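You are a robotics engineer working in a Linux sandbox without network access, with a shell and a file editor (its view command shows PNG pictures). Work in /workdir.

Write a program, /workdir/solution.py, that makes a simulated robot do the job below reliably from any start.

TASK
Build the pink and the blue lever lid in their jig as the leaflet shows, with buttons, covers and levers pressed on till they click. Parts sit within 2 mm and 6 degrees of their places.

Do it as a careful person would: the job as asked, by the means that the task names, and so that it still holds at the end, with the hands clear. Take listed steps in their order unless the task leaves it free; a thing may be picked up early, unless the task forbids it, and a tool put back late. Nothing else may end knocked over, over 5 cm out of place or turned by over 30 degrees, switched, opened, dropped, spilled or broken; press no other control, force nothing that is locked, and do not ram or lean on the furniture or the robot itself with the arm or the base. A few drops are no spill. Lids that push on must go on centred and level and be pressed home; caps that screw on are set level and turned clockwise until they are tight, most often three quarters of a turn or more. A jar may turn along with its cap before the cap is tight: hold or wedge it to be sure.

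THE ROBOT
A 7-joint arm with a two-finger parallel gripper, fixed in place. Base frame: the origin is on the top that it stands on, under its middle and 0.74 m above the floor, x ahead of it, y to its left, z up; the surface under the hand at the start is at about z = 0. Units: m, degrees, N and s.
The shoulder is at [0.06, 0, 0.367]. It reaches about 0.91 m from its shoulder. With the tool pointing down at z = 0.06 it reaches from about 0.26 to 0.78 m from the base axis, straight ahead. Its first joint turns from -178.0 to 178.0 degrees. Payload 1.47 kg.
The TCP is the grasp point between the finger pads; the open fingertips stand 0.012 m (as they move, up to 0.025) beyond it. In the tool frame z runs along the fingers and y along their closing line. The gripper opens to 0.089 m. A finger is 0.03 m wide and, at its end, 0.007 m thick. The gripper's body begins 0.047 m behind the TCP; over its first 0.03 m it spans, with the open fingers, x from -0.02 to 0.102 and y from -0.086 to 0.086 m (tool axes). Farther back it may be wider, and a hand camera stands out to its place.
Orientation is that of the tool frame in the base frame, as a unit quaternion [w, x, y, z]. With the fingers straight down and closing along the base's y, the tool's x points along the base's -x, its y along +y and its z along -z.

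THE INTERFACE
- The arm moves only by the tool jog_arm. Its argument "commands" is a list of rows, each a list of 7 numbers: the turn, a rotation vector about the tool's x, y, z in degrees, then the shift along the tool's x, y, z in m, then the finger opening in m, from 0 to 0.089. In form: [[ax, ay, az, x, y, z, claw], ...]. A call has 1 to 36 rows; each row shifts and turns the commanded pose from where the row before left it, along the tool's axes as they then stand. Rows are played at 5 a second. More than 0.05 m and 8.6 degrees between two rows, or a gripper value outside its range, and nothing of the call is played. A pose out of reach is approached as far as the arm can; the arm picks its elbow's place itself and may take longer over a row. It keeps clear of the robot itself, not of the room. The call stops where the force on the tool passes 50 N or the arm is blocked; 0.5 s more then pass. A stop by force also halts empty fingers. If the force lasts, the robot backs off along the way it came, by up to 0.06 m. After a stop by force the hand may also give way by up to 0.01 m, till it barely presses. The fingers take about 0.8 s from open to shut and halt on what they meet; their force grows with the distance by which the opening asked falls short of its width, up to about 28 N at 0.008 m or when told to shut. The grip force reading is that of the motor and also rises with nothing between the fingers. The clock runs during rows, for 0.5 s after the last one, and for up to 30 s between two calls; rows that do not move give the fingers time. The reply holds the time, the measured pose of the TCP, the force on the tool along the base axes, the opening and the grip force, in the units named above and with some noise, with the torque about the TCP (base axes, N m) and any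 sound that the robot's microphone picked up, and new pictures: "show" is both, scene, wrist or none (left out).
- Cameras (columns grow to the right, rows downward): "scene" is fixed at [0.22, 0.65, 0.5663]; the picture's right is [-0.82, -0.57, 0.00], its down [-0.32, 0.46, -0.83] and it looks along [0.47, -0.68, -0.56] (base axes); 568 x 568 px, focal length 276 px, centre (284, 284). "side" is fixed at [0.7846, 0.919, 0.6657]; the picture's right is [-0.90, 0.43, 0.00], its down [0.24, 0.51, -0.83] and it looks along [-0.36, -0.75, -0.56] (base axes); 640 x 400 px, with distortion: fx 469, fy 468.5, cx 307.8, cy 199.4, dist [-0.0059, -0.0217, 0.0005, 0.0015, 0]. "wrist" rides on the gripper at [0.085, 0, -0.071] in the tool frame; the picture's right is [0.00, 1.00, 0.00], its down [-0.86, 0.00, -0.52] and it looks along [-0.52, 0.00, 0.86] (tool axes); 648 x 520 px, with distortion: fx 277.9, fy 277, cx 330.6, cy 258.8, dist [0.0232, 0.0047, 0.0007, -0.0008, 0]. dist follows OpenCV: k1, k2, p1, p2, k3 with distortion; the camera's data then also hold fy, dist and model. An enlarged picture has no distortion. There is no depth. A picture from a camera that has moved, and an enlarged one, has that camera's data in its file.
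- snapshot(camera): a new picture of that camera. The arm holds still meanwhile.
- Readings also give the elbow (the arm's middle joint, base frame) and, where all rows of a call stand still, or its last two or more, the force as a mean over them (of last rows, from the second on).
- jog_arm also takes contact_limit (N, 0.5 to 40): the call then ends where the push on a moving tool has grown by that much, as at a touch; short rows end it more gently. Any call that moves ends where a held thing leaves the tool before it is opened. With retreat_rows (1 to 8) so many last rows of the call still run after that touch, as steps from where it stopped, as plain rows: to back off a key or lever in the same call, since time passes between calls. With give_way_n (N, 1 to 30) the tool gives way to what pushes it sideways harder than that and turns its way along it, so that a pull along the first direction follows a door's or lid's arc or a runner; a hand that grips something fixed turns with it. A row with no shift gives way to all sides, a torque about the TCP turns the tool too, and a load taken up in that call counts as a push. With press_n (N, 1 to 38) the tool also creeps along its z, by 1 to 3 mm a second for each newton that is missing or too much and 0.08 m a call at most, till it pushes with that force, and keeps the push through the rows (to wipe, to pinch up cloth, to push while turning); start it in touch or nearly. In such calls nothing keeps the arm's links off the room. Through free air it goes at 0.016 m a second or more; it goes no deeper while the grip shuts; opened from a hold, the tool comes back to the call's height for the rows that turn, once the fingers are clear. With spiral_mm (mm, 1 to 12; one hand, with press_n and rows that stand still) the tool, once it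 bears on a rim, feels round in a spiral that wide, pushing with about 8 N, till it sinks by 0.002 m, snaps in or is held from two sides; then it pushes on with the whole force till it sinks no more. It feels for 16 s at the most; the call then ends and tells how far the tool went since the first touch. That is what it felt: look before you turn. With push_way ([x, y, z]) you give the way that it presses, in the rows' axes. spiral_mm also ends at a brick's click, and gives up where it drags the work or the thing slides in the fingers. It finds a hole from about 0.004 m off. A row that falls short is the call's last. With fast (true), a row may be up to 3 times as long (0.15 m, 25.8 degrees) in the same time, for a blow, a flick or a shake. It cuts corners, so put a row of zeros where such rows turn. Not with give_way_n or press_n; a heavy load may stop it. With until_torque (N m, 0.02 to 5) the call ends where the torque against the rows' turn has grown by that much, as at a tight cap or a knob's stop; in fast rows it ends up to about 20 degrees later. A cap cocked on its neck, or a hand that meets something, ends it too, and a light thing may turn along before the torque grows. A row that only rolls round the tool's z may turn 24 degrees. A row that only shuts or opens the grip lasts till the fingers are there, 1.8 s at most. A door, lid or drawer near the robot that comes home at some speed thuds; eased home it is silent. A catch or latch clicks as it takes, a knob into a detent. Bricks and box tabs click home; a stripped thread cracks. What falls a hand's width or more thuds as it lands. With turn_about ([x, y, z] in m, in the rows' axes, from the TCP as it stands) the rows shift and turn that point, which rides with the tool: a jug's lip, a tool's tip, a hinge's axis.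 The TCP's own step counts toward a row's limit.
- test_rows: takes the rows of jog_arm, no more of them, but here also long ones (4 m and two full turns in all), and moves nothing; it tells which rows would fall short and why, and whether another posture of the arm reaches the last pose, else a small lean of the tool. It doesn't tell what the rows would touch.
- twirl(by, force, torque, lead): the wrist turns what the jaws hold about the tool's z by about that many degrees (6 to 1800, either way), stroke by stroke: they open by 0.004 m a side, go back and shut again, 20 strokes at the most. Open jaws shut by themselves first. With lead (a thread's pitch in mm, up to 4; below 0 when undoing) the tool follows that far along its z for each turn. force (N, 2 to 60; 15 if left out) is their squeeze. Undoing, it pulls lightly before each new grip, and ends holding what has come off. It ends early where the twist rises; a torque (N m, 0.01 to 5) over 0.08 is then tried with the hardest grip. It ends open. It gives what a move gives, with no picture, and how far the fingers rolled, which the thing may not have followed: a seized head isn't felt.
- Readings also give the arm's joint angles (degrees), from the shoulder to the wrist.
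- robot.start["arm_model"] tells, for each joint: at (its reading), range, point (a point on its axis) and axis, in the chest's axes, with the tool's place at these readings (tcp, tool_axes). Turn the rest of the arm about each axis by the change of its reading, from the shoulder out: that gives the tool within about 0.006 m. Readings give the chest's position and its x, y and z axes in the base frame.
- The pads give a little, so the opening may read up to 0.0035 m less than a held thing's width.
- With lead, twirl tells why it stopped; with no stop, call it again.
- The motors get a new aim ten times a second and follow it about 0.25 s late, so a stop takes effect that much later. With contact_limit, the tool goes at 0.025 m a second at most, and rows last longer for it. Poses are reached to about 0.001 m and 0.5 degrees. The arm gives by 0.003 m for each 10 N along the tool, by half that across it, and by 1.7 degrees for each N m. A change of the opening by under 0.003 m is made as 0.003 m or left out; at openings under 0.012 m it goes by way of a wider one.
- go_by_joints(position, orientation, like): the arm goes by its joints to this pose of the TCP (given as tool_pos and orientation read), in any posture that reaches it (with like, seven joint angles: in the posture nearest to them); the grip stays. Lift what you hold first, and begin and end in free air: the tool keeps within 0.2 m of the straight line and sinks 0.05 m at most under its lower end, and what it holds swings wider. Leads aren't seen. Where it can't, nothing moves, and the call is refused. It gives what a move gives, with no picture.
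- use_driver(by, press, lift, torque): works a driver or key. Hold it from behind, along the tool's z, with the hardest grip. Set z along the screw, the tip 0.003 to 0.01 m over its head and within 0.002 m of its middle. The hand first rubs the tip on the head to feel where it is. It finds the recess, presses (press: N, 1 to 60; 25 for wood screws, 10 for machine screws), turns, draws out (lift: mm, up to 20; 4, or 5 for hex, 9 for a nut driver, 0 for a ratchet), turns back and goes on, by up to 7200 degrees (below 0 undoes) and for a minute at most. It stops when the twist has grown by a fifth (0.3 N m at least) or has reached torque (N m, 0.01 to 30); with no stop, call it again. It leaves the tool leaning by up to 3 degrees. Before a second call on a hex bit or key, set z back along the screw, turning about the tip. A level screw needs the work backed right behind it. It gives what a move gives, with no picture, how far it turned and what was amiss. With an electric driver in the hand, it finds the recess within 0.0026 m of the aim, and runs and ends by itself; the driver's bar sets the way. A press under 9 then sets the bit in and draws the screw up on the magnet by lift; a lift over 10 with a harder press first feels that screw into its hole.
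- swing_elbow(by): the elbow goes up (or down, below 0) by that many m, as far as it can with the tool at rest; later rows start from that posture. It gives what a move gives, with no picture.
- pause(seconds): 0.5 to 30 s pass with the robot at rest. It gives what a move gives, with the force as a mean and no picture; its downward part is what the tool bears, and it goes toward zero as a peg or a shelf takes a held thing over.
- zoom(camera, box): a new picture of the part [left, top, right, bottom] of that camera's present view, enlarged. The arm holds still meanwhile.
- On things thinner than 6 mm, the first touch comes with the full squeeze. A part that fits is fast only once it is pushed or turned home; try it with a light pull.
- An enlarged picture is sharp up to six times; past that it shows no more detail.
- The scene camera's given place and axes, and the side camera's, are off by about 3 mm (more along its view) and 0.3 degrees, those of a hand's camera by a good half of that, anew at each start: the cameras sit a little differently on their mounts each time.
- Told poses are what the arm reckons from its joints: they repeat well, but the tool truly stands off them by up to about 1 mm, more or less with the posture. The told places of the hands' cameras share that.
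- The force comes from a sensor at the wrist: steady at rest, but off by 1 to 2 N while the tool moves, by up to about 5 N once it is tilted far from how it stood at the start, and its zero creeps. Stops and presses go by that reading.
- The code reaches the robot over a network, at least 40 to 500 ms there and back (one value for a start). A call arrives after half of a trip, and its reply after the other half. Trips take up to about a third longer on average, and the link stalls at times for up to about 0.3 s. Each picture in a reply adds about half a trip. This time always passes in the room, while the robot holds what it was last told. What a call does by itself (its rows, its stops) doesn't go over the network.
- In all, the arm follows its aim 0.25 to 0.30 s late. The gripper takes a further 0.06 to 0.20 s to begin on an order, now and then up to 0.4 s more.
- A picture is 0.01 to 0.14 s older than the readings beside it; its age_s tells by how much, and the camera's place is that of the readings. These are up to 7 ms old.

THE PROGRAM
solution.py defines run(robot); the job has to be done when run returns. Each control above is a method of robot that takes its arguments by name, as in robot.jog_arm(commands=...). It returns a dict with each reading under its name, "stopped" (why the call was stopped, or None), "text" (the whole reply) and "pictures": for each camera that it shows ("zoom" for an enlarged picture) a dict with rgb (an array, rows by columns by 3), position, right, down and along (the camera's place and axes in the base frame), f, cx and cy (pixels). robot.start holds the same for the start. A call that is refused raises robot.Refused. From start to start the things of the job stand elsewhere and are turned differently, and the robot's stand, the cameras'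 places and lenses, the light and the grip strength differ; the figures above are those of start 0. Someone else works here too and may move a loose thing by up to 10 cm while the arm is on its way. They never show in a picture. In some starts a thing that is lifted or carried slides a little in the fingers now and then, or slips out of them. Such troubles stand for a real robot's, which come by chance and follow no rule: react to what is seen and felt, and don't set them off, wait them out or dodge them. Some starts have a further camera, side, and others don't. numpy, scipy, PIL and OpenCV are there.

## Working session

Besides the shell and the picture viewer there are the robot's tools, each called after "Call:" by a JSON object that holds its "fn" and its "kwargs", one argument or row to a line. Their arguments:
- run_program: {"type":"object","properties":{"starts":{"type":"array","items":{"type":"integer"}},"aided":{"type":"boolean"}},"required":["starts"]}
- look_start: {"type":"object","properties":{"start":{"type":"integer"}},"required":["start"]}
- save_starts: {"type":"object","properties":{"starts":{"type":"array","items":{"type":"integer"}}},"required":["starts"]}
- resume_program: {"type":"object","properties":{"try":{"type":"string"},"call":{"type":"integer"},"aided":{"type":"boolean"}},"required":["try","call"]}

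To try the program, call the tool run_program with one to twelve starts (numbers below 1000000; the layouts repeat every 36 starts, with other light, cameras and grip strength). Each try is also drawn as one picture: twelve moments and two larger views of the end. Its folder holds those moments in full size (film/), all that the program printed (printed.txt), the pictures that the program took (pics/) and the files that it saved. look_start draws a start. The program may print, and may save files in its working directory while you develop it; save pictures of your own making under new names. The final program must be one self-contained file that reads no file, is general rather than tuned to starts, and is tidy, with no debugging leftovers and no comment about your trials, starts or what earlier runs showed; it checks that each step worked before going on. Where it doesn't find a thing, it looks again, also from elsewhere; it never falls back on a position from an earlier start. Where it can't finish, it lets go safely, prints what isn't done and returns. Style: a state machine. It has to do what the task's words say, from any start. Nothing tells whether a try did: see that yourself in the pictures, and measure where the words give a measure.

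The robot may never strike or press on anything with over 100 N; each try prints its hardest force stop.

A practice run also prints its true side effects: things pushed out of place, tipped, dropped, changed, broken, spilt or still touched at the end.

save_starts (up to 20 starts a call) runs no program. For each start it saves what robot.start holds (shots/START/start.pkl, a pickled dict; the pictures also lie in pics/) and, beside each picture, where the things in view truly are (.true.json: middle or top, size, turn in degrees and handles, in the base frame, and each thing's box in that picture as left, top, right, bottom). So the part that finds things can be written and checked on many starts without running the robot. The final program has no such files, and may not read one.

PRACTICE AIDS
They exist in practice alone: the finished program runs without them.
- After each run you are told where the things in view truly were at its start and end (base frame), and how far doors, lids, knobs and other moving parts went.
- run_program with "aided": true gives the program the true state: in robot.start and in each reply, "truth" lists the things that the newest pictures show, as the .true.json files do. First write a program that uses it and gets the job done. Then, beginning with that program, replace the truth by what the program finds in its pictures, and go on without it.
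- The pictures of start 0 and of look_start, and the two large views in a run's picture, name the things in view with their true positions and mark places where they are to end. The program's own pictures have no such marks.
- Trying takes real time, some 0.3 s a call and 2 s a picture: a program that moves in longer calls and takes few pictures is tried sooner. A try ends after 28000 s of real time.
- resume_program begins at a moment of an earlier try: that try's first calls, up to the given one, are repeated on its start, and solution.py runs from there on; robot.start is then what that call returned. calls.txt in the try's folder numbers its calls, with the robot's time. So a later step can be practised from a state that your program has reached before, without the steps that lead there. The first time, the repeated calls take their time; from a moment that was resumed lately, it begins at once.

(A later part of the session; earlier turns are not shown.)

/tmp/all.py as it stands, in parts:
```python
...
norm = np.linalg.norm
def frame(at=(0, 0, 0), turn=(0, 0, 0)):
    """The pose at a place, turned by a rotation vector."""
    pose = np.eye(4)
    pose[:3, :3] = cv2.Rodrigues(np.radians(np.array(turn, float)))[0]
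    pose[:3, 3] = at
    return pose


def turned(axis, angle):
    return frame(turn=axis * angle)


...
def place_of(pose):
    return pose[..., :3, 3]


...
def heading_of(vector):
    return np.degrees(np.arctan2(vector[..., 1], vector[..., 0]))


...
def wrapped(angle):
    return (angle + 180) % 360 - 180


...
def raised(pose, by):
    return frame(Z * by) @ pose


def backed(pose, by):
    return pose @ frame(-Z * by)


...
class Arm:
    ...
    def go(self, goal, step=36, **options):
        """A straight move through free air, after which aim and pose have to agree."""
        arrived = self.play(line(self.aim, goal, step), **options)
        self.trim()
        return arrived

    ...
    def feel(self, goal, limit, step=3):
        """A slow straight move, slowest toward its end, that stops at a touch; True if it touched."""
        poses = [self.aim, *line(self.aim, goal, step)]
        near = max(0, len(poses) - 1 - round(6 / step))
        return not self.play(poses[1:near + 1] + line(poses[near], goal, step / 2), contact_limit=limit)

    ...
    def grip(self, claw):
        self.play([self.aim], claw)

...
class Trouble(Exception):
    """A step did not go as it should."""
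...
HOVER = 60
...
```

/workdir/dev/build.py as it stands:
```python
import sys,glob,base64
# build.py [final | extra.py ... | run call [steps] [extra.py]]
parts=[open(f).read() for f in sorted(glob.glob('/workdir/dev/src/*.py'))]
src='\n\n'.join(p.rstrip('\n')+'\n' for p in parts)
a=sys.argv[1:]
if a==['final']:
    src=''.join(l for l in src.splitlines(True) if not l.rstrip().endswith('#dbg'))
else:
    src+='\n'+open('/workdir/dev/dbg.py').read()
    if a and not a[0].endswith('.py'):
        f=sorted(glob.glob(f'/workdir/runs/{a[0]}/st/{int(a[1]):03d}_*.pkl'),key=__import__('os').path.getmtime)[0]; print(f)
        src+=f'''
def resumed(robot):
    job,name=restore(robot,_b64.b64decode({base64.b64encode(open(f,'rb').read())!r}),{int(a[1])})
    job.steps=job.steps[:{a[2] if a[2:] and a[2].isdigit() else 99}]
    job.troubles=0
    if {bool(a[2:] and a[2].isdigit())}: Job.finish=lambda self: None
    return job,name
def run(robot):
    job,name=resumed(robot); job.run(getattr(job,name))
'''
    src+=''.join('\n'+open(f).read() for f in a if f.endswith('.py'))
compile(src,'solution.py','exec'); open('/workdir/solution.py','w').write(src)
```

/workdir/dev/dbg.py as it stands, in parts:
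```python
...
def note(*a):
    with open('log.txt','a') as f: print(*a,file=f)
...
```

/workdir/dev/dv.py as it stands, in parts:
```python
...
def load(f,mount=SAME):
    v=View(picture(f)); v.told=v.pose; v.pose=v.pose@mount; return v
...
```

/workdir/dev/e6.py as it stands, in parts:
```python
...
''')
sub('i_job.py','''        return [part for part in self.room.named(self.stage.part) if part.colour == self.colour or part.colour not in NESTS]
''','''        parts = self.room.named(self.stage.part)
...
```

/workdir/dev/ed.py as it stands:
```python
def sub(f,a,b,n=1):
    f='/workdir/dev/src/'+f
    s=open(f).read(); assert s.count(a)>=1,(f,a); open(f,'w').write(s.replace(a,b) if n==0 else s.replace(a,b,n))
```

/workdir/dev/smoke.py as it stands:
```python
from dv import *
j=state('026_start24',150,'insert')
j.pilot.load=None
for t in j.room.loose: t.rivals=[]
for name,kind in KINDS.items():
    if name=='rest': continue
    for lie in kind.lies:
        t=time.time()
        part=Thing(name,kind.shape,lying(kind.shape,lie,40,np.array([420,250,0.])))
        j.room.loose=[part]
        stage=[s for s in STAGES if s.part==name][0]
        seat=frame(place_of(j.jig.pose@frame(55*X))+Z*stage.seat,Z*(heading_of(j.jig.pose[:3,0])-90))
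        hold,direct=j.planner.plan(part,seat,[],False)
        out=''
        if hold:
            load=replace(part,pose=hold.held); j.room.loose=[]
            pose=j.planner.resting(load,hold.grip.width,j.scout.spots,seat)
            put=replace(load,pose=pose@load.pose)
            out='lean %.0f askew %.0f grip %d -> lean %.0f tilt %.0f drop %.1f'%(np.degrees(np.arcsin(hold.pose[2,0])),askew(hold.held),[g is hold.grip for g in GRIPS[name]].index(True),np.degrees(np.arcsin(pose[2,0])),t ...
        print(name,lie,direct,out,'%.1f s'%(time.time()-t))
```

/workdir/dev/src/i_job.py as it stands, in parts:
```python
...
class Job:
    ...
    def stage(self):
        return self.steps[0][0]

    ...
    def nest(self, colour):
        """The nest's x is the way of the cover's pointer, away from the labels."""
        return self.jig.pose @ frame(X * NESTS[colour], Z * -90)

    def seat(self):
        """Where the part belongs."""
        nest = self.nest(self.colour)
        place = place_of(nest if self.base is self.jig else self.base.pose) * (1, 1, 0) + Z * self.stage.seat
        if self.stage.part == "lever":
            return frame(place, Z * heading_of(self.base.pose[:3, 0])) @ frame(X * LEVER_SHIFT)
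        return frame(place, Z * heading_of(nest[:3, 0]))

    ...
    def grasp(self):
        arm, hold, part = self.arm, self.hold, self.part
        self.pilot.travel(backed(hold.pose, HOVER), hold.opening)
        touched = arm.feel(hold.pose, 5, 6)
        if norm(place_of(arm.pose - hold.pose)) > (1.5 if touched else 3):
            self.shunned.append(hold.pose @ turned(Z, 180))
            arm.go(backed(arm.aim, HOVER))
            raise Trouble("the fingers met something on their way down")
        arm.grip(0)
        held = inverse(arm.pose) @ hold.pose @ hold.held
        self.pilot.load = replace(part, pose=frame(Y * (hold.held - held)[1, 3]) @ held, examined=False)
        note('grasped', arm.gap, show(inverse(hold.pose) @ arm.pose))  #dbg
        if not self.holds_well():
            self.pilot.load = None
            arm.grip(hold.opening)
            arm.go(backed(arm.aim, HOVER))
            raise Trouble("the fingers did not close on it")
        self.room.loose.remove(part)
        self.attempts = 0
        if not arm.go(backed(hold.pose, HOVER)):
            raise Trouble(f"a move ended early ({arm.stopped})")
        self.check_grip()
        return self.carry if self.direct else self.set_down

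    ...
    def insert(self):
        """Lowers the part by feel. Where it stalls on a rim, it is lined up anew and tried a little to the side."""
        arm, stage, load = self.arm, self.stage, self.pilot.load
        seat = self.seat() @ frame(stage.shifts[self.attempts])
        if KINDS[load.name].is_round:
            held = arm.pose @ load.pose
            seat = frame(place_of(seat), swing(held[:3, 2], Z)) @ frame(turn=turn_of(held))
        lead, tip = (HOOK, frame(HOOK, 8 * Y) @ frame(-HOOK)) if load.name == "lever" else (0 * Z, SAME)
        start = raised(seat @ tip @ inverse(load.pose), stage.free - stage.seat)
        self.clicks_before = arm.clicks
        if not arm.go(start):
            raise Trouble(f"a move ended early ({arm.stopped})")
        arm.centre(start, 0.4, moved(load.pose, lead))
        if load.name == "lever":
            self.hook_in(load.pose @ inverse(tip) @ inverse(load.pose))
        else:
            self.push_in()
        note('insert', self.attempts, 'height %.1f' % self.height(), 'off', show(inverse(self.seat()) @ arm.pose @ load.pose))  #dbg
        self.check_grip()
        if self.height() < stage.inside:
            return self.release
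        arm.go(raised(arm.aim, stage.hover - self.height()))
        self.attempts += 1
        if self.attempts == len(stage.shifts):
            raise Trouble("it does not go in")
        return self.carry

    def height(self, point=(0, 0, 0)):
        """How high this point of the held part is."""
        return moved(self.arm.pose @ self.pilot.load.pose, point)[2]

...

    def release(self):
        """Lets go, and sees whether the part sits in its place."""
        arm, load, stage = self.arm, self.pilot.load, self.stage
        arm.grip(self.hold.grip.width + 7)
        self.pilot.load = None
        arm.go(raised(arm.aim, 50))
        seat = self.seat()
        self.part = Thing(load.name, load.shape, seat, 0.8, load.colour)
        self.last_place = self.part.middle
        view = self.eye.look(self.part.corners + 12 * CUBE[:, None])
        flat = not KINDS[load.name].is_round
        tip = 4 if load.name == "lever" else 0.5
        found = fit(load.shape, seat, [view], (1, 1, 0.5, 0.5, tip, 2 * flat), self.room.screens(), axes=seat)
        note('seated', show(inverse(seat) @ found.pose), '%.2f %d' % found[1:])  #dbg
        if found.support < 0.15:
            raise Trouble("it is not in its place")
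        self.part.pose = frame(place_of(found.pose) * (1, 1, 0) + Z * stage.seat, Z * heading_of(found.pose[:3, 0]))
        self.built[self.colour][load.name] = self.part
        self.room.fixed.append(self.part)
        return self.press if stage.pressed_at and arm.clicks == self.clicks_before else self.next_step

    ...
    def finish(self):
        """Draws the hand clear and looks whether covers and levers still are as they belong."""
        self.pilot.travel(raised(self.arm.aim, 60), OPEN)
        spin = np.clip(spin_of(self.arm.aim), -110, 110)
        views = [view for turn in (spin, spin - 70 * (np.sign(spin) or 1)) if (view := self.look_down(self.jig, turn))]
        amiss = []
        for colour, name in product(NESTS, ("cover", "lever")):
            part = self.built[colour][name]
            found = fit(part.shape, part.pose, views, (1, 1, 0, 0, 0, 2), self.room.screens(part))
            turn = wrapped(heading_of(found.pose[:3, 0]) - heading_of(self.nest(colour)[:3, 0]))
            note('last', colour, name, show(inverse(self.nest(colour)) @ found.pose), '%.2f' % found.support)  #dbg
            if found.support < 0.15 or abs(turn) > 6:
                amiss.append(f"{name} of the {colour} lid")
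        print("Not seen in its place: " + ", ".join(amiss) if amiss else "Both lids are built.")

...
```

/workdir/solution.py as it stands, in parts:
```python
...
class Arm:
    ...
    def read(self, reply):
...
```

```bash
cd /workdir/dev; cp -r src src_060; cat > /tmp/e1.py <<'EOF'
from ed import sub
sub('i_job.py', '''        touched = arm.feel(hold.pose, 5, 6)
        if norm(place_of(arm.pose - hold.pose)) > (1.5 if touched else 3):
            self.shunned.append(hold.pose @ turned(Z, 180))
            arm.go(backed(arm.aim, HOVER))
            raise Trouble("the fingers met something on their way down")
        arm.grip(0)
''', '''        touched = arm.feel(hold.pose, 5, 6)
        short = norm(place_of(arm.pose - hold.pose))
        if touched and self.shunned and 1.5 < short < 6:  # early once more: the bench is higher than the arm reckons
            arm.go(raised(arm.aim, 2))
            hold = hold._replace(pose=raised(hold.pose, short + 1))
        elif short > (1.5 if touched else 3):
            self.shunned.append(hold.pose @ turned(Z, 180))
            arm.go(backed(arm.aim, HOVER))
            raise Trouble("the fingers met something on their way down")
        arm.grip(0)
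''')
sub('i_job.py', '''        if self.height() < stage.inside:
            return self.release
''', '''        if self.height() < stage.inside:
            return self.straighten if load.name == "lever" else self.release
''')
sub('i_job.py', '''    def release(self):
''', '''    def straighten(self):
        """Turns a cover that has come askew back into line, by the lever that lies in its slot."""
        arm, cover = self.arm, self.base
        axis, turn = place_of(cover.pose), self.skew(cover.pose, self.colour)
        if abs(turn) > 2.5:
            arm.feel(frame(axis, -turn * Z) @ frame(-axis) @ arm.aim, 10, 2)
            cover.pose = frame(axis, Z * heading_of((arm.pose @ self.pilot.load.pose)[:3, 0]))
            note('straightened', turn, self.skew(cover.pose, self.colour), arm.stopped, arm.force)  #dbg
        return self.release

    def release(self):
''')
sub('i_job.py', '''    def seat(self):
''', '''    def skew(self, pose, colour):
        """By how much a cover or lever is turned in its nest."""
        return wrapped(heading_of(pose[:3, 0]) - heading_of(self.nest(colour)[:3, 0]))

    def seat(self):
''')
sub('i_job.py', '''            turn = wrapped(heading_of(found.pose[:3, 0]) - heading_of(self.nest(colour)[:3, 0]))
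''', '')
sub('i_job.py', '''abs(turn) > 6:''', '''abs(self.skew(found.pose, colour)) > 6:''')
EOF
python3 /tmp/e1.py; python3 build.py 060_start88 508; python3 smoke.py | wc -l; grep -E "^   t" ../runs/060_start83/log.txt | sed -n 140,150p | cut -c1-220
```

```text
/workdir/runs/060_start88/st/508_insert.pkl
40
   t281.0 [  45.4  659.8   92.6    0.1    0.  -115.3] J [ 55.  56. -15.  74.  15.  52. 107.] F [0.4 0.6 0. ] g27.9   
   t282.1 [  45.4  659.8   92.5    0.    -0.  -115.3] J [ 55.  56. -15.  74.  15.  52. 107.] F [ 0.   0.4 -0.4] g27.9   
   t284.0 [  45.4  659.9   89.3   -0.1    0.  -145.8] J [ 59.  57. -20.  74.  21.  53. 135.] F [ 0.1 -0.1 -0.3] g27.9   
   t285.1 [  45.4  659.9   89.3   -0.1    0.  -145.6] J [ 59.  57. -20.  74.  21.  53. 135.] F [-0.1  0.1 -0.5] g27.9   
   t286.6 [  50.7  622.7   99.5   -0.1   -0.1 -151. ] J [ 67.  49. -20.  88.  21.  48. 139.] F [0.3 0.5 0. ] g27.9   
   t287.7 [  50.7  622.9   99.2   -0.1    0.  -150.9] J [ 67.  49. -20.  87.  21.  48. 139.] F [ 0.3  0.4 -0.1] g27.9   
   t289.1 [  45.4  659.9   89.6    0.     0.1 -145.6] J [ 59.  57. -20.  74.  21.  53. 135.] F [0.5 0.7 0.3] g27.9   
   t293.1 [  45.4  660.5   33.    -0.1    0.  -145.6] J [ 58.  64. -18.  71.  22.  49. 135.] F [0.2 0.2 0.5] g27.9  stopped in row 12: the force on the tool changed by as much as was asked; the commanded pose now lies on
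   t294.1 [  45.4  659.7   93.4   -0.1    0.  -145.6] J [ 59.  56. -20.  74.  20.  53. 135.] F [ 0.3 -0.2 -0.2] g27.9   
   t295.2 [  45.4  660.1   93.1   -0.1    0.  -145.6] J [ 59.  56. -20.  74.  20.  53. 135.] F [ 0.5 -0.1 -0.1] g27.9   
   t299.3 [ 45.4 660.5  92.2  -0.1   0.    4.9] J [45. 55.  1. 74. -1. 51. -4.] F [ 0.2  0.7 -0.3] g27.9   Traceback (most recent call last):
  File "/tmp/e1.py", line 1, in <module>
    from ed import sub
ModuleNotFoundError: No module named 'ed'
```

```bash
cd /workdir/dev; python3 - <<'EOF'
s=open('/tmp/e1.py').read()
s=s.replace('''            arm.go(raised(arm.aim, 2))
            hold = hold._replace(pose=raised(hold.pose, short + 1))
''','''            hold = hold._replace(pose=raised(hold.pose, short + 1.5))
            arm.go(hold.pose)
''')
exec(s)
EOF
python3 build.py 060_start88 508; python3 smoke.py | wc -l; cat build.py; grep -n "straighten" ../solution.py
```

```text
/workdir/runs/060_start88/st/508_insert.pkl
40
import sys,glob,base64
# build.py [final | extra.py ... | run call [steps] [extra.py]]
parts=[open(f).read() for f in sorted(glob.glob('/workdir/dev/src/*.py'))]
src='\n\n'.join(p.rstrip('\n')+'\n' for p in parts)
a=sys.argv[1:]
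if a==['final']:
    src=''.join(l for l in src.splitlines(True) if not l.rstrip().endswith('#dbg'))
else:
    src+='\n'+open('/workdir/dev/dbg.py').read()
    if a and not a[0].endswith('.py'):
        f=sorted(glob.glob(f'/workdir/runs/{a[0]}/st/{int(a[1]):03d}_*.pkl'),key=__import__('os').path.getmtime)[0]; print(f)
        src+=f'''
def resumed(robot):
    job,name=restore(robot,_b64.b64decode({base64.b64encode(open(f,'rb').read())!r}),{int(a[1])})
    job.steps=job.steps[:{a[2] if a[2:] and a[2].isdigit() else 99}]
    job.troubles=0
    if {bool(a[2:] and a[2].isdigit())}: Job.finish=lambda self: None
    return job,name
def run(robot):
    job,name=resumed(robot); job.run(getattr(job,name))
'''
    src+=''.join('\n'+open(f).read() for f in a if f.endswith('.py'))
compile(src,'solution.py','exec'); open('/workdir/solution.py','w').write(src)
1972:            return self.straighten if load.name == "lever" else self.release
2003:    def straighten(self):
2010:            note('straightened', turn, self.skew(cover.pose, self.colour), arm.stopped, arm.force)  #dbg
```

Call:
{"fn": "resume_program", "kwargs": {
  "try": "060_start88",
  "call": 508
}}

```text
start 88: the program ran to its end; ended at 819 s after 53 calls; force stops 0; side effects: none; picture: runs/062_start88/film.png
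truly, at the start (base frame, m): lid valve middle [0.727, 0.295, 0.023], turned 170.0 degrees; valve seal middle [0.618, 0.462, 0.006], turned 53.0 degrees; lid stopper middle [0.484, 0.23, 0.012], turned 111.0 degrees; valve spring middle [0.557, 0.334, 0.008], turned -150.0 degrees; lid valve middle [0.358, 0.078, 0.023], turned -73.0 degrees; valve seal middle [0.203, -0.229, 0.006], turned -94.0 degrees; lid stopper middle [0.454, 0.087, 0.012], turned 100.0 degrees; valve spring middle [0.278, 0.026, 0.008], turned 87.0 degrees; valve button middle [0.559, 0.251, 0.006], turned -31.0 degrees; lid cover middle [0.453, 0.429, 0.014], turned 124.0 degrees; lid lever middle [0.582, 0.441, 0.005], turned -14.0 degrees; valve button middle [0.27, -0.128, 0.006], turned 22.0 degrees; lid cover middle [0.313, -0.047, 0.014], turned 149.0 degrees; lid lever middle [0.229, 0.114, 0.012], turned -110.0 degrees; leaflet middle [0.558, -0.049, 0.133], turned -135.0 degrees
truly, at the end (base frame, m): lid valve middle [0.297, 0.135, 0.035], turned 178.0 degrees; valve seal middle [0.374, 0.212, 0.022], turned 43.0 degrees; lid stopper middle [0.374, 0.212, 0.032], turned 112.0 degrees; valve spring middle [0.298, 0.134, 0.041], turned -145.0 degrees; lid valve middle [0.374, 0.212, 0.035], turned -63.0 degrees; valve seal middle [0.297, 0.135, 0.022], turned -3.0 degrees; lid stopper middle [0.297, 0.135, 0.032], turned 117.0 degrees; valve spring middle [0.374, 0.212, 0.041], turned 101.0 degrees; valve button middle [0.374, 0.212, 0.056], turned -29.0 degrees; lid cover middle [0.375, 0.211, 0.052], turned -48.0 degrees; lid lever middle [0.36, 0.226, 0.063], turned -48.0 degrees; valve button middle [0.297, 0.135, 0.056], turned 89.0 degrees; lid cover middle [0.299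, 0.133, 0.052], turned -44.0 degrees; lid lever middle [0.283, 0.148, 0.063], turned -44.0 degrees; leaflet middle [0.558, -0.049, 0.133], turned -135.0 degrees
Both lids are built.
```

```bash
cd /workdir/dev; grep straightened ../runs/062_start88/log.txt | cut -c1-200; python3 build.py; python3 smoke.py | wc -l; cat stat.py | head -50
```

```text
straightened 7.138269518580103 0.1603529851061012 None [-0.6  0.3  0.5]
40
import sys,re,glob,collections
for d in sorted(sum((glob.glob(f'/workdir/runs/{a}*') for a in sys.argv[1:]),[])):
    out=collections.OrderedDict(); cur=None
    for l in open(d+'/log.txt'):
        w=l.split()
        if l.startswith('STATE') and len(w)>4:
            cur=out.setdefault(w[2]+' '+w[3][0],[])
            if w[1] in('set_down','inspect'): cur.append(w[1].upper())
        elif l.startswith('grasped'): cur.append('g%.1f'%float(w[1]))
        elif l.startswith('insert'): cur.append(w[3])
        elif l.startswith('seated'): cur.append('s'+w[-2])
        elif l.startswith('pressed'): cur.append('p%s/%s'%(w[1],w[3]))
        elif l.startswith('TROUBLE'): cur.append('!'+' '.join(w[1:])[:28]+'!')
    print(d.split('/')[-1],' | '.join(k+': '+' '.join(v) for k,v in out.items() if v))
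```

Call:
{"fn": "run_program", "kwargs": {
  "starts": [83,118,95,96,97,98,99,100,101,102,103,104]
}}

```text
start 83: the program ran to its end; ended at 690 s after 502 calls; force stops 0; side effects: none; picture: runs/063_start83/film.png
truly, at the start (base frame, m): lid valve middle [0.453, 0.0, 0.023], turned 87.0 degrees; valve seal middle [0.523, 0.467, 0.006], turned -129.0 degrees; lid stopper middle [0.482, 0.342, 0.012], turned 47.0 degrees; valve spring middle [0.509, 0.012, 0.008], turned -52.0 degrees; lid valve middle [0.306, 0.281, 0.023], turned 70.0 degrees; valve seal middle [0.345, 0.014, 0.006], turned 32.0 degrees; lid stopper middle [0.407, -0.06, 0.012], turned 113.0 degrees; valve button middle [0.535, 0.271, 0.006], turned -89.0 degrees; lid cover middle [0.582, 0.151, 0.014], turned -21.0 degrees; lid lever middle [0.487, 0.139, 0.005], turned -12.0 degrees; valve button middle [0.319, -0.035, 0.006], turned 117.0 degrees; lid cover middle [0.222, -0.065, 0.014], turned -150.0 degrees; lid lever middle [0.372, -0.003, 0.005], turned -118.0 degrees; leaflet middle [0.558, -0.119, 0.133], turned -135.0 degrees
truly, at the end (base frame, m): lid valve middle [0.375, 0.142, 0.035], turned 112.0 degrees; valve seal middle [0.296, 0.064, 0.022], turned -165.0 degrees; lid stopper middle [0.375, 0.142, 0.032], turned 35.0 degrees; valve spring middle [0.375, 0.142, 0.041], turned -32.0 degrees; lid valve middle [0.297, 0.064, 0.035], turned 46.0 degrees; valve seal middle [0.375, 0.142, 0.022], turned 57.0 degrees; lid stopper middle [0.296, 0.064, 0.032], turned 137.0 degrees; valve button middle [0.297, 0.064, 0.056], turned -104.0 degrees; lid cover middle [0.376, 0.14, 0.052], turned -45.0 degrees; lid lever middle [0.361, 0.156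, 0.063], turned -45.0 degrees; valve button middle [0.375, 0.142, 0.056], turned 151.0 degrees; lid cover middle [0.298, 0.063, 0.052], turned -45.0 degrees; lid lever middle [0.282, 0.078, 0.063], turned -44.0 degrees; leaflet middle [0.558, -0.119, 0.133], turned -135.0 degrees
seal of the blue lid: the fingers met something on their way down
lever of the blue lid: a move ended early (the held thing left the tool; the commanded pose is now the measured one)
Both lids are built.

start 118: the program ran to its end; ended at 838 s after 565 calls; force stops 0; side effects: none; picture: runs/063_start118/film.png
truly, at the start (base frame, m): lid valve middle [0.515, 0.377, 0.023], turned -57.0 degrees; valve seal middle [0.426, 0.246, 0.006], turned -69.0 degrees; lid stopper middle [0.364, 0.454, 0.012], turned 151.0 degrees; valve spring middle [0.573, 0.357, 0.008], turned 161.0 degrees; lid valve middle [0.263, -0.182, 0.023], turned 19.0 degrees; valve seal middle [0.382, 0.045, 0.006], turned -163.0 degrees; lid stopper middle [0.353, 0.124, 0.012], turned -6.0 degrees; valve spring middle [0.162, 0.012, 0.008], turned -156.0 degrees; valve button middle [0.503, 0.282, 0.006], turned 57.0 degrees; lid cover middle [0.732, 0.321, 0.014], turned 89.0 degrees; lid lever middle [0.598, 0.481, 0.005], turned 14.0 degrees; lid cover middle [0.274, 0.009, 0.014], turned 42.0 degrees; lid lever middle [0.226, -0.07, 0.018], turned -45.0 degrees; leaflet middle [0.561, 0.023, 0.133], turned -134.0 degrees
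truly, at the end (base frame, m): lid valve middle [0.374, 0.283, 0.035], turned -50.0 degrees; valve seal middle [0.374, 0.283, 0.022], turned -64.0 degrees; lid stopper middle [0.374, 0.283, 0.032], turned 135.0 degrees; valve spring middle [0.374, 0.283, 0.041], turned 173.0 degrees; lid valve middle [0.297, 0.205, 0.035], turned 93.0 degrees; valve seal middle [0.297, 0.206, 0.022], turned -124.0 degrees; lid stopper middle [0.297, 0.206, 0.032], turned 9.0 degrees; valve spring middle [0.296, 0.205, 0.041], turned -89.0 degrees; valve button middle [0.374, 0.283, 0.056], turned 60.0 degrees; lid cover middle [0.375, 0.281, 0.052], turned -46.0 degrees; lid lever middle [0.36, 0.297, 0.063], turned -46.0 degrees; lid cover middle [0.298, 0.204, 0.052], turned -45.0 degrees; lid lever middle [0.283, 0.219, 0.063], turned -44.0 degrees; leaflet middle [0.561, 0.023, 0.133], turned -134.0 degrees
Both lids are built.

start 95: the program ran to its end; ended at 1036 s after 602 calls; force stops 0; side effects: none; picture: runs/063_start95/film.png
truly, at the start (base frame, m): lid valve middle [0.505, 0.128, 0.023], turned 26.0 degrees; valve seal middle [0.416, 0.317, 0.006], turned 9.0 degrees; lid stopper middle [0.414, 0.197, 0.012], turned -63.0 degrees; valve spring middle [0.594, 0.085, 0.008], turned -151.0 degrees; lid valve middle [0.3, -0.065, 0.023], turned -110.0 degrees; valve seal middle [0.286, -0.156, 0.006], turned -88.0 degrees; lid stopper middle [0.385, -0.038, 0.012], turned -59.0 degrees; valve spring middle [0.243, -0.099, 0.008], turned 173.0 degrees; valve button middle [0.632, 0.227, 0.006], turned -70.0 degrees; lid cover middle [0.449, 0.018, 0.014], turned -132.0 degrees; lid lever middle [0.361, 0.025, 0.005], turned -127.0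 degrees; valve button middle [0.21, -0.375, 0.006], turned 122.0 degrees; lid cover middle [0.184, -0.196, 0.014], turned 69.0 degrees; lid lever middle [0.169, -0.11, 0.005], turned -121.0 degrees; leaflet middle [0.492, -0.172, 0.133], turned -136.0 degrees
truly, at the end (base frame, m): lid valve middle [0.227, -0.008, 0.035], turned 10.0 degrees; valve seal middle [0.226, -0.008, 0.022], turned -35.0 degrees; lid stopper middle [0.304, 0.071, 0.032], turned -80.0 degrees; valve spring middle [0.227, -0.008, 0.041], turned 178.0 degrees; lid valve middle [0.304, 0.071, 0.035], turned -76.0 degrees; valve seal middle [0.304, 0.071, 0.022], turned -34.0 degrees; lid stopper middle [0.227, -0.008, 0.032], turned -67.0 degrees; valve spring middle [0.303, 0.071, 0.041], turned -150.0 degrees; valve button middle [0.227, -0.008, 0.056], turned -120.0 degrees; lid cover middle [0.305, 0.07, 0.052], turned -45.0 degrees; lid lever middle [0.29, 0.085, 0.063], turned -45.0 degrees; valve button middle [0.304, 0.071, 0.056], turned -152.0 degrees; lid cover middle [0.228, -0.01, 0.052], turned -45.0 degrees; lid lever middle [0.152, -0.1, 0.005], turned -138.0 degrees; leaflet middle [0.492, -0.172, 0.133], turned -136.0 degrees
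lever of the blue lid: the fingers did not close on it
lever of the blue lid: it is no longer where it was
lever of the blue lid: the hand cannot get at it
lever of the blue lid: the hand cannot get at it
lever of the blue lid: the hand cannot get at it
lever of the blue lid: the hand cannot get at it
lever of the blue lid: the hand cannot get at it
Letting go: there is no free way for the arm
Not done: lever of the blue lid

start 96: the program ran to its end; ended at 669 s after 493 calls; force stops 0; side effects: none; picture: runs/063_start96/film.png
truly, at the start (base frame, m): lid valve middle [0.666, 0.307, 0.023], turned 13.0 degrees; valve seal middle [0.491, 0.18, 0.006], turned -71.0 degrees; lid stopper middle [0.268, -0.041, 0.012], turned -160.0 degrees; valve spring middle [0.54, 0.154, 0.008], turned 5.0 degrees; lid valve middle [0.354, -0.076, 0.023], turned -81.0 degrees; valve seal middle [0.155, -0.112, 0.006], turned 57.0 degrees; lid stopper middle [0.41, 0.041, 0.012], turned -142.0 degrees; valve spring middle [0.307, -0.126, 0.008], turned 126.0 degrees; valve button middle [0.463, 0.385, 0.006], turned 107.0 degrees; lid cover middle [0.767, 0.232, 0.014], turned -26.0 degrees; lid lever middle [0.548, 0.382, 0.005], turned 141.0 degrees; valve button middle [0.202, 0.026, 0.006], turned -148.0 degrees; lid cover middle [0.308, -0.251, 0.014], turned -99.0 degrees; lid lever middle [0.239, -0.315, 0.005], turned -80.0 degrees; leaflet middle [0.558, -0.119, 0.133], turned -135.0 degrees
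truly, at the end (base frame, m): lid valve middle [0.297, 0.064, 0.035], turned -1.0 degrees; valve seal middle [0.375, 0.141, 0.022], turned -72.0 degrees; lid stopper middle [0.375, 0.141, 0.032], turned -128.0 degrees; valve spring middle [0.375, 0.141, 0.041], turned 7.0 degrees; lid valve middle [0.375, 0.141, 0.035], turned -53.0 degrees; valve seal middle [0.297, 0.064, 0.022], turned 159.0 degrees; lid stopper middle [0.297, 0.065, 0.032], turned -137.0 degrees; valve spring middle [0.297, 0.065, 0.041], turned 157.0 degrees; valve button middle [0.297, 0.064, 0.056], turned 83.0 degrees; lid cover middle [0.376, 0.139, 0.052], turned -45.0 degrees; lid lever middle [0.361, 0.154, 0.063], turned -44.0 degrees; valve button middle [0.375, 0.141, 0.056], turned 160.0 degrees; lid cover middle [0.298, 0.063, 0.052], turned -44.0 degrees; lid lever middle [0.282, 0.078, 0.063], turned -44.0 degrees; leaflet middle [0.558, -0.119, 0.133], turned -135.0 degrees
Both lids are built.

start 97: the program ran to its end; ended at 703 s after 451 calls; force stops 0; side effects: none; picture: runs/063_start97/film.png
truly, at the start (base frame, m): lid valve middle [0.543, 0.263, 0.023], turned -163.0 degrees; valve seal middle [0.514, 0.005, 0.006], turned 139.0 degrees; lid stopper middle [0.432, -0.11, 0.012], turned -120.0 degrees; valve spring middle [0.833, 0.085, 0.008], turned -44.0 degrees; lid valve middle [0.228, 0.013, 0.023], turned 55.0 degrees; valve seal middle [0.28, -0.196, 0.006], turned 50.0 degrees; lid stopper middle [0.355, -0.152, 0.012], turned -68.0 degrees; valve spring middle [0.355, -0.234, 0.008], turned 3.0 degrees; valve button middle [0.507, -0.05, 0.006], turned 78.0 degrees; lid cover middle [0.491, 0.174, 0.014], turned -128.0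 degrees; lid lever middle [0.488, 0.044, 0.006], turned 133.0 degrees; valve button middle [0.228, -0.054, 0.006], turned -4.0 degrees; lid cover middle [0.206, -0.219, 0.014], turned 49.0 degrees; lid lever middle [0.245, -0.391, 0.005], turned 137.0 degrees; leaflet middle [0.605, -0.218, 0.133], turned -135.0 degrees
truly, at the end (base frame, m): lid valve middle [0.332, -0.042, 0.035], turned 156.0 degrees; valve seal middle [0.41, 0.036, 0.022], turned 142.0 degrees; lid stopper middle [0.41, 0.036, 0.032], turned -95.0 degrees; valve spring middle [0.332, -0.042, 0.041], turned -114.0 degrees; lid valve middle [0.41, 0.036, 0.035], turned 58.0 degrees; valve seal middle [0.333, -0.042, 0.022], turned 82.0 degrees; lid stopper middle [0.332, -0.042, 0.032], turned -56.0 degrees; valve spring middle [0.41, 0.035, 0.041], turned 54.0 degrees; valve button middle [0.41, 0.036, 0.056], turned 95.0 degrees; lid cover middle [0.411, 0.035, 0.052], turned -45.0 degrees; lid lever middle [0.396, 0.05, 0.063], turned -44.0 degrees; lid cover middle [0.334, -0.043, 0.052], turned -46.0 degrees; lid lever middle [0.318, -0.028, 0.063], turned -45.0 degrees; leaflet middle [0.605, -0.218, 0.133], turned -135.0 degrees
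Both lids are built.

start 98: the program ran to its end; ended at 659 s after 462 calls; force stops 0; side effects: none; picture: runs/063_start98/film.png
truly, at the start (base frame, m): lid valve middle [0.554, 0.076, 0.023], turned -26.0 degrees; valve seal middle [0.469, 0.263, 0.006], turned -107.0 degrees; lid stopper middle [0.637, 0.38, 0.012], turned 57.0 degrees; valve spring middle [0.526, 0.209, 0.008], turned -62.0 degrees; lid valve middle [0.486, -0.052, 0.023], turned 104.0 degrees; valve seal middle [0.217, -0.107, 0.006], turned -104.0 degrees; lid stopper middle [0.637, 0.124, 0.012], turned 17.0 degrees; valve spring middle [0.462, 0.001, 0.008], turned -100.0 degrees; valve button middle [0.634, 0.261, 0.006], turned 144.0 degrees; lid cover middle [0.754, 0.284, 0.014], turned -13.0 degrees; lid lever middle [0.543, 0.005, 0.005], turned -59.0 degrees; valve button middle [0.256, -0.164, 0.006], turned 76.0 degrees; lid cover middle [0.368, -0.112, 0.014], turned -44.0 degrees; lid lever middle [0.376, -0.235, 0.005], turned 73.0 degrees; leaflet middle [0.628, -0.119, 0.133], turned -135.0 degrees
truly, at the end (base frame, m): lid valve middle [0.445, 0.141, 0.035], turned -8.0 degrees; valve seal middle [0.445, 0.142, 0.022], turned -121.0 degrees; lid stopper middle [0.445, 0.141, 0.032], turned 42.0 degrees; valve spring middle [0.367, 0.064, 0.041], turned -71.0 degrees; lid valve middle [0.367, 0.064, 0.035], turned 114.0 degrees; valve seal middle [0.367, 0.063, 0.022], turned -65.0 degrees; lid stopper middle [0.367, 0.064, 0.032], turned 11.0 degrees; valve spring middle [0.445, 0.142, 0.041], turned -89.0 degrees; valve button middle [0.445, 0.141, 0.056], turned 141.0 degrees; lid cover middle [0.446, 0.14, 0.052], turned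 -45.0 degrees; lid lever middle [0.431, 0.155, 0.063], turned -45.0 degrees; valve button middle [0.367, 0.064, 0.056], turned 131.0 degrees; lid cover middle [0.369, 0.063, 0.052], turned -45.0 degrees; lid lever middle [0.353, 0.078, 0.063], turned -44.0 degrees; leaflet middle [0.628, -0.119, 0.133], turned -135.0 degrees
Both lids are built.

start 99: the program ran to its end; ended at 635 s after 426 calls; force stops 0; side effects: none; picture: runs/063_start99/film.png
truly, at the start (base frame, m): lid valve middle [0.432, -0.284, 0.023], turned 20.0 degrees; valve seal middle [0.328, 0.094, 0.006], turned 121.0 degrees; lid stopper middle [0.231, -0.05, 0.012], turned -4.0 degrees; valve spring middle [0.368, 0.163, 0.008], turned 0.0 degrees; lid valve middle [0.378, -0.222, 0.023], turned 21.0 degrees; valve seal middle [0.305, -0.392, 0.006], turned 107.0 degrees; lid stopper middle [0.222, -0.398, 0.012], turned -169.0 degrees; valve spring middle [0.431, -0.18, 0.008], turned 172.0 degrees; valve button middle [0.397, -0.046, 0.006], turned 18.0 degrees; lid cover middle [0.17, 0.13, 0.014], turned 40.0 degrees; lid lever middle [0.336, -0.057, 0.005], turned 24.0 degrees; valve button middle [0.379, -0.392, 0.006], turned -52.0 degrees; lid cover middle [0.311, -0.47, 0.014], turned -86.0 degrees; lid lever middle [0.445, -0.597, 0.005], turned 124.0 degrees; leaflet middle [0.579, -0.24, 0.133], turned -90.0 degrees
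truly, at the end (base frame, m): lid valve middle [0.265, -0.295, 0.035], turned -3.0 degrees; valve seal middle [0.265, -0.295, 0.022], turned 52.0 degrees; lid stopper middle [0.265, -0.185, 0.032], turned -35.0 degrees; valve spring middle [0.265, -0.295, 0.041], turned -81.0 degrees; lid valve middle [0.265, -0.185, 0.035], turned 7.0 degrees; valve seal middle [0.265, -0.185, 0.022], turned 121.0 degrees; lid stopper middle [0.265, -0.295, 0.032], turned -160.0 degrees; valve spring middle [0.265, -0.185, 0.041], turned 149.0 degrees; valve button middle [0.265, -0.295, 0.056], turned -33.0 degrees; lid cover middle [0.267, -0.185, 0.052], turned 0.0 degrees; lid lever middle [0.246, -0.185, 0.063], turned 1.0 degrees; valve button middle [0.265, -0.185, 0.056], turned -42.0 degrees; lid cover middle [0.267, -0.295, 0.052], turned 1.0 degrees; lid lever middle [0.245, -0.296, 0.063], turned 1.0 degrees; leaflet middle [0.579, -0.24, 0.133], turned -90.0 degrees
Both lids are built.

start 100: the program ran to its end; ended at 754 s after 457 calls; force stops 0; side effects: none; picture: runs/063_start100/film.png
truly, at the start (base frame, m): lid valve middle [0.602, 0.258, 0.023], turned 46.0 degrees; valve seal middle [0.598, 0.144, 0.006], turned 113.0 degrees; lid stopper middle [0.556, 0.201, 0.012], turned -138.0 degrees; valve spring middle [0.674, 0.337, 0.008], turned -130.0 degrees; lid valve middle [0.269, -0.058, 0.023], turned -47.0 degrees; valve seal middle [0.158, -0.06, 0.006], turned -134.0 degrees; lid stopper middle [0.373, -0.098, 0.012], turned -105.0 degrees; valve spring middle [0.262, 0.074, 0.008], turned -44.0 degrees; valve button middle [0.595, 0.419, 0.006], turned 11.0 degrees; lid cover middle [0.441, 0.293, 0.014],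 turned -171.0 degrees; lid lever middle [0.5, 0.111, 0.005], turned -126.0 degrees; valve button middle [0.227, -0.32, 0.006], turned 153.0 degrees; lid cover middle [0.452, -0.02, 0.014], turned 108.0 degrees; lid lever middle [0.3, -0.191, 0.005], turned 98.0 degrees
truly, at the end (base frame, m): lid valve middle [0.332, 0.029, 0.035], turned 28.0 degrees; valve seal middle [0.41, 0.106, 0.022], turned 115.0 degrees; lid stopper middle [0.41, 0.106, 0.032], turned -147.0 degrees; valve spring middle [0.332, 0.029, 0.041], turned -158.0 degrees; lid valve middle [0.41, 0.106, 0.035], turned -16.0 degrees; valve seal middle [0.332, 0.029, 0.022], turned 136.0 degrees; lid stopper middle [0.332, 0.029, 0.032], turned -82.0 degrees; valve spring middle [0.41, 0.106, 0.041], turned -55.0 degrees; valve button middle [0.332, 0.029, 0.056], turned -28.0 degrees; lid cover middle [0.411, 0.105, 0.052], turned -48.0 degrees; lid lever middle [0.396, 0.12, 0.063], turned -47.0 degrees; valve button middle [0.41, 0.106, 0.056], turned -133.0 degrees; lid cover middle [0.333, 0.027, 0.052], turned -44.0 degrees; lid lever middle [0.318, 0.042, 0.063], turned -44.0 degrees; leaflet middle [0.603, -0.13, 0.133], turned -135.0 degrees
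Both lids are built.

start 101: the program ran to its end; ended at 687 s after 476 calls; force stops 0; side effects: none; picture: runs/063_start101/film.png
truly, at the start (base frame, m): lid valve middle [0.464, 0.048, 0.023], turned 133.0 degrees; valve seal middle [0.43, 0.3, 0.006], turned -173.0 degrees; lid stopper middle [0.545, 0.146, 0.012], turned 167.0 degrees; valve spring middle [0.612, 0.204, 0.008], turned -169.0 degrees; lid valve middle [0.343, -0.099, 0.023], turned -164.0 degrees; valve seal middle [0.327, -0.25, 0.006], turned -69.0 degrees; lid stopper middle [0.409, -0.013, 0.012], turned 93.0 degrees; valve spring middle [0.2, -0.227, 0.008], turned -90.0 degrees; valve button middle [0.608, 0.054, 0.006], turned -137.0 degrees; lid cover middle [0.569, 0.341, 0.014], turned -77.0 degrees; lid lever middle [0.657, 0.276, 0.005], turned 134.0 degrees; valve button middle [0.242, -0.023, 0.006], turned -117.0 degrees; lid cover middle [0.364, -0.354, 0.014], turned -151.0 degrees; lid lever middle [0.209, -0.006, 0.005], turned -6.0 degrees
truly, at the end (base frame, m): lid valve middle [0.41, 0.107, 0.035], turned 137.0 degrees; valve seal middle [0.41, 0.107, 0.022], turned 152.0 degrees; lid stopper middle [0.41, 0.107, 0.032], turned 171.0 degrees; valve spring middle [0.409, 0.106, 0.041], turned -170.0 degrees; lid valve middle [0.333, 0.028, 0.035], turned -138.0 degrees; valve seal middle [0.333, 0.028, 0.022], turned -23.0 degrees; lid stopper middle [0.333, 0.029, 0.032], turned 97.0 degrees; valve spring middle [0.333, 0.028, 0.041], turned -33.0 degrees; valve button middle [0.333, 0.028, 0.056], turned -132.0 degrees; lid cover middle [0.411, 0.105, 0.052], turned -45.0 degrees; lid lever middle [0.396, 0.12, 0.063], turned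 -45.0 degrees; valve button middle [0.41, 0.107, 0.056], turned -95.0 degrees; lid cover middle [0.334, 0.027, 0.052], turned -45.0 degrees; lid lever middle [0.319, 0.043, 0.063], turned -45.0 degrees; leaflet middle [0.593, -0.155, 0.133], turned -135.0 degrees
cover of the pink lid: the fingers did not close on it
cover of the pink lid: it is no longer where it was
cover of the blue lid: there is no free way to it
Both lids are built.

start 102: the program ran to its end; ended at 862 s after 479 calls; force stops 0; side effects: none; picture: runs/063_start102/film.png
truly, at the start (base frame, m): lid valve middle [0.504, -0.01, 0.023], turned -175.0 degrees; valve seal middle [0.69, 0.289, 0.006], turned -99.0 degrees; lid stopper middle [0.503, 0.12, 0.012], turned 139.0 degrees; valve spring middle [0.491, 0.305, 0.008], turned 134.0 degrees; lid valve middle [0.6, 0.051, 0.023], turned -145.0 degrees; valve seal middle [0.256, -0.183, 0.006], turned -75.0 degrees; lid stopper middle [0.335, -0.08, 0.012], turned -153.0 degrees; valve spring middle [0.295, -0.13, 0.008], turned -139.0 degrees; valve button middle [0.414, 0.233, 0.006], turned 103.0 degrees; lid cover middle [0.597, 0.163, 0.014], turned -57.0 degrees; lid lever middle [0.467, 0.193, 0.005], turned -142.0 degrees; valve button middle [0.285, -0.372, 0.006], turned -145.0 degrees; lid cover middle [0.349, -0.307, 0.014], turned 149.0 degrees; lid lever middle [0.396, -0.025, 0.005], turned -105.0 degrees; leaflet middle [0.593, -0.155, 0.133], turned -135.0 degrees
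truly, at the end (base frame, m): lid valve middle [0.41, 0.106, 0.035], turned -157.0 degrees; valve seal middle [0.332, 0.028, 0.022], turned -123.0 degrees; lid stopper middle [0.409, 0.107, 0.032], turned 136.0 degrees; valve spring middle [0.331, 0.029, 0.041], turned 99.0 degrees; lid valve middle [0.332, 0.029, 0.035], turned -155.0 degrees; valve seal middle [0.41, 0.106, 0.022], turned -16.0 degrees; lid stopper middle [0.331, 0.029, 0.032], turned -132.0 degrees; valve spring middle [0.409, 0.107, 0.041], turned -107.0 degrees; valve button middle [0.41, 0.106, 0.056], turned 77.0 degrees; lid cover middle [0.411, 0.105, 0.052], turned -46.0 degrees; lid lever middle [0.396, 0.121, 0.063], turned -46.0 degrees; valve button middle [0.332, 0.029, 0.056], turned -82.0 degrees; lid cover middle [0.333, 0.027, 0.052], turned -46.0 degrees; lid lever middle [0.318, 0.042, 0.063], turned -45.0 degrees; leaflet middle [0.593, -0.155, 0.133], turned -135.0 degrees
valve of the pink lid: a move ended early (the arm was blocked (arm near the robot's body); the commanded pose is now the measured one)
lever of the blue lid: a move ended early (the held thing left the tool; the commanded pose is now the measured one)
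Both lids are built.

start 103: the program ran to its end; ended at 685 s after 478 calls; force stops 0; side effects: none; picture: runs/063_start103/film.png
truly, at the start (base frame, m): lid valve middle [0.596, 0.484, 0.023], turned 168.0 degrees; valve seal middle [0.512, 0.334, 0.006], turned -31.0 degrees; lid stopper middle [0.475, 0.073, 0.012], turned -36.0 degrees; valve spring middle [0.67, 0.214, 0.008], turned -31.0 degrees; lid valve middle [0.253, 0.09, 0.023], turned -29.0 degrees; valve seal middle [0.36, 0.031, 0.006], turned -34.0 degrees; lid stopper middle [0.546, 0.123, 0.012], turned 31.0 degrees; valve spring middle [0.401, -0.167, 0.008], turned -77.0 degrees; valve button middle [0.737, 0.201, 0.006], turned 20.0 degrees; lid cover middle [0.401, 0.341, 0.014], turned -155.0 degrees; lid lever middle [0.767, 0.314, 0.005], turned -91.0 degrees; valve button middle [0.343, -0.177, 0.006], turned -74.0 degrees; lid cover middle [0.396, -0.055, 0.014], turned 69.0 degrees; lid lever middle [0.296, -0.034, 0.005], turned -130.0 degrees; leaflet middle [0.628, -0.049, 0.133], turned -135.0 degrees
truly, at the end (base frame, m): lid valve middle [0.367, 0.135, 0.035], turned 149.0 degrees; valve seal middle [0.367, 0.135, 0.022], turned -47.0 degrees; lid stopper middle [0.444, 0.212, 0.032], turned -23.0 degrees; valve spring middle [0.444, 0.212, 0.041], turned -20.0 degrees; lid valve middle [0.445, 0.212, 0.035], turned -24.0 degrees; valve seal middle [0.445, 0.213, 0.022], turned -8.0 degrees; lid stopper middle [0.367, 0.135, 0.032], turned 40.0 degrees; valve spring middle [0.368, 0.135, 0.041], turned 14.0 degrees; valve button middle [0.445, 0.212, 0.056], turned 37.0 degrees; lid cover middle [0.446, 0.211, 0.052], turned -45.0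 degrees; lid lever middle [0.431, 0.226, 0.063], turned -45.0 degrees; valve button middle [0.367, 0.135, 0.056], turned -21.0 degrees; lid cover middle [0.369, 0.134, 0.052], turned -45.0 degrees; lid lever middle [0.353, 0.149, 0.063], turned -44.0 degrees; leaflet middle [0.628, -0.049, 0.133], turned -135.0 degrees
spring of the blue lid: it does not go in
Both lids are built.

start 104: the program ran to its end; ended at 886 s after 515 calls; force stops 0; side effects: none; picture: runs/063_start104/film.png
truly, at the start (base frame, m): lid valve middle [0.54, 0.195, 0.023], turned -44.0 degrees; valve seal middle [0.516, 0.348, 0.006], turned -11.0 degrees; lid stopper middle [0.625, 0.507, 0.012], turned -84.0 degrees; valve spring middle [0.584, 0.247, 0.008], turned 135.0 degrees; lid valve middle [0.348, -0.151, 0.023], turned 121.0 degrees; valve seal middle [0.154, -0.084, 0.006], turned -54.0 degrees; lid stopper middle [0.271, -0.036, 0.012], turned -123.0 degrees; valve spring middle [0.377, -0.002, 0.008], turned -48.0 degrees; valve button middle [0.591, 0.305, 0.006], turned 18.0 degrees; lid cover middle [0.463, 0.13, 0.014], turned -152.0 degrees; lid lever middle [0.737, 0.404, 0.005], turned 121.0 degrees; valve button middle [0.423, 0.009, 0.006], turned 67.0 degrees; lid cover middle [0.207, 0.109, 0.014], turned -176.0 degrees; lid lever middle [0.382, 0.139, 0.005], turned -144.0 degrees
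truly, at the end (base frame, m): lid valve middle [0.409, 0.247, 0.035], turned -26.0 degrees; valve seal middle [0.409, 0.248, 0.022], turned -15.0 degrees; lid stopper middle [0.409, 0.247, 0.032], turned -90.0 degrees; valve spring middle [0.332, 0.169, 0.041], turned 135.0 degrees; lid valve middle [0.333, 0.169, 0.035], turned 179.0 degrees; valve seal middle [0.333, 0.169, 0.022], turned -116.0 degrees; lid stopper middle [0.332, 0.169, 0.032], turned -90.0 degrees; valve button middle [0.333, 0.169, 0.056], turned 23.0 degrees; lid cover middle [0.41, 0.246, 0.052], turned -46.0 degrees; lid lever middle [0.396, 0.261, 0.063], turned -46.0 degrees; valve button middle [0.409, 0.247, 0.056], turned 103.0 degrees; lid cover middle [0.334, 0.168, 0.052], turned -46.0 degrees; lid lever middle [0.319, 0.183, 0.063], turned -46.0 degrees; leaflet middle [0.595, -0.002, 0.133], turned -133.0 degrees
Both lids are built.
```

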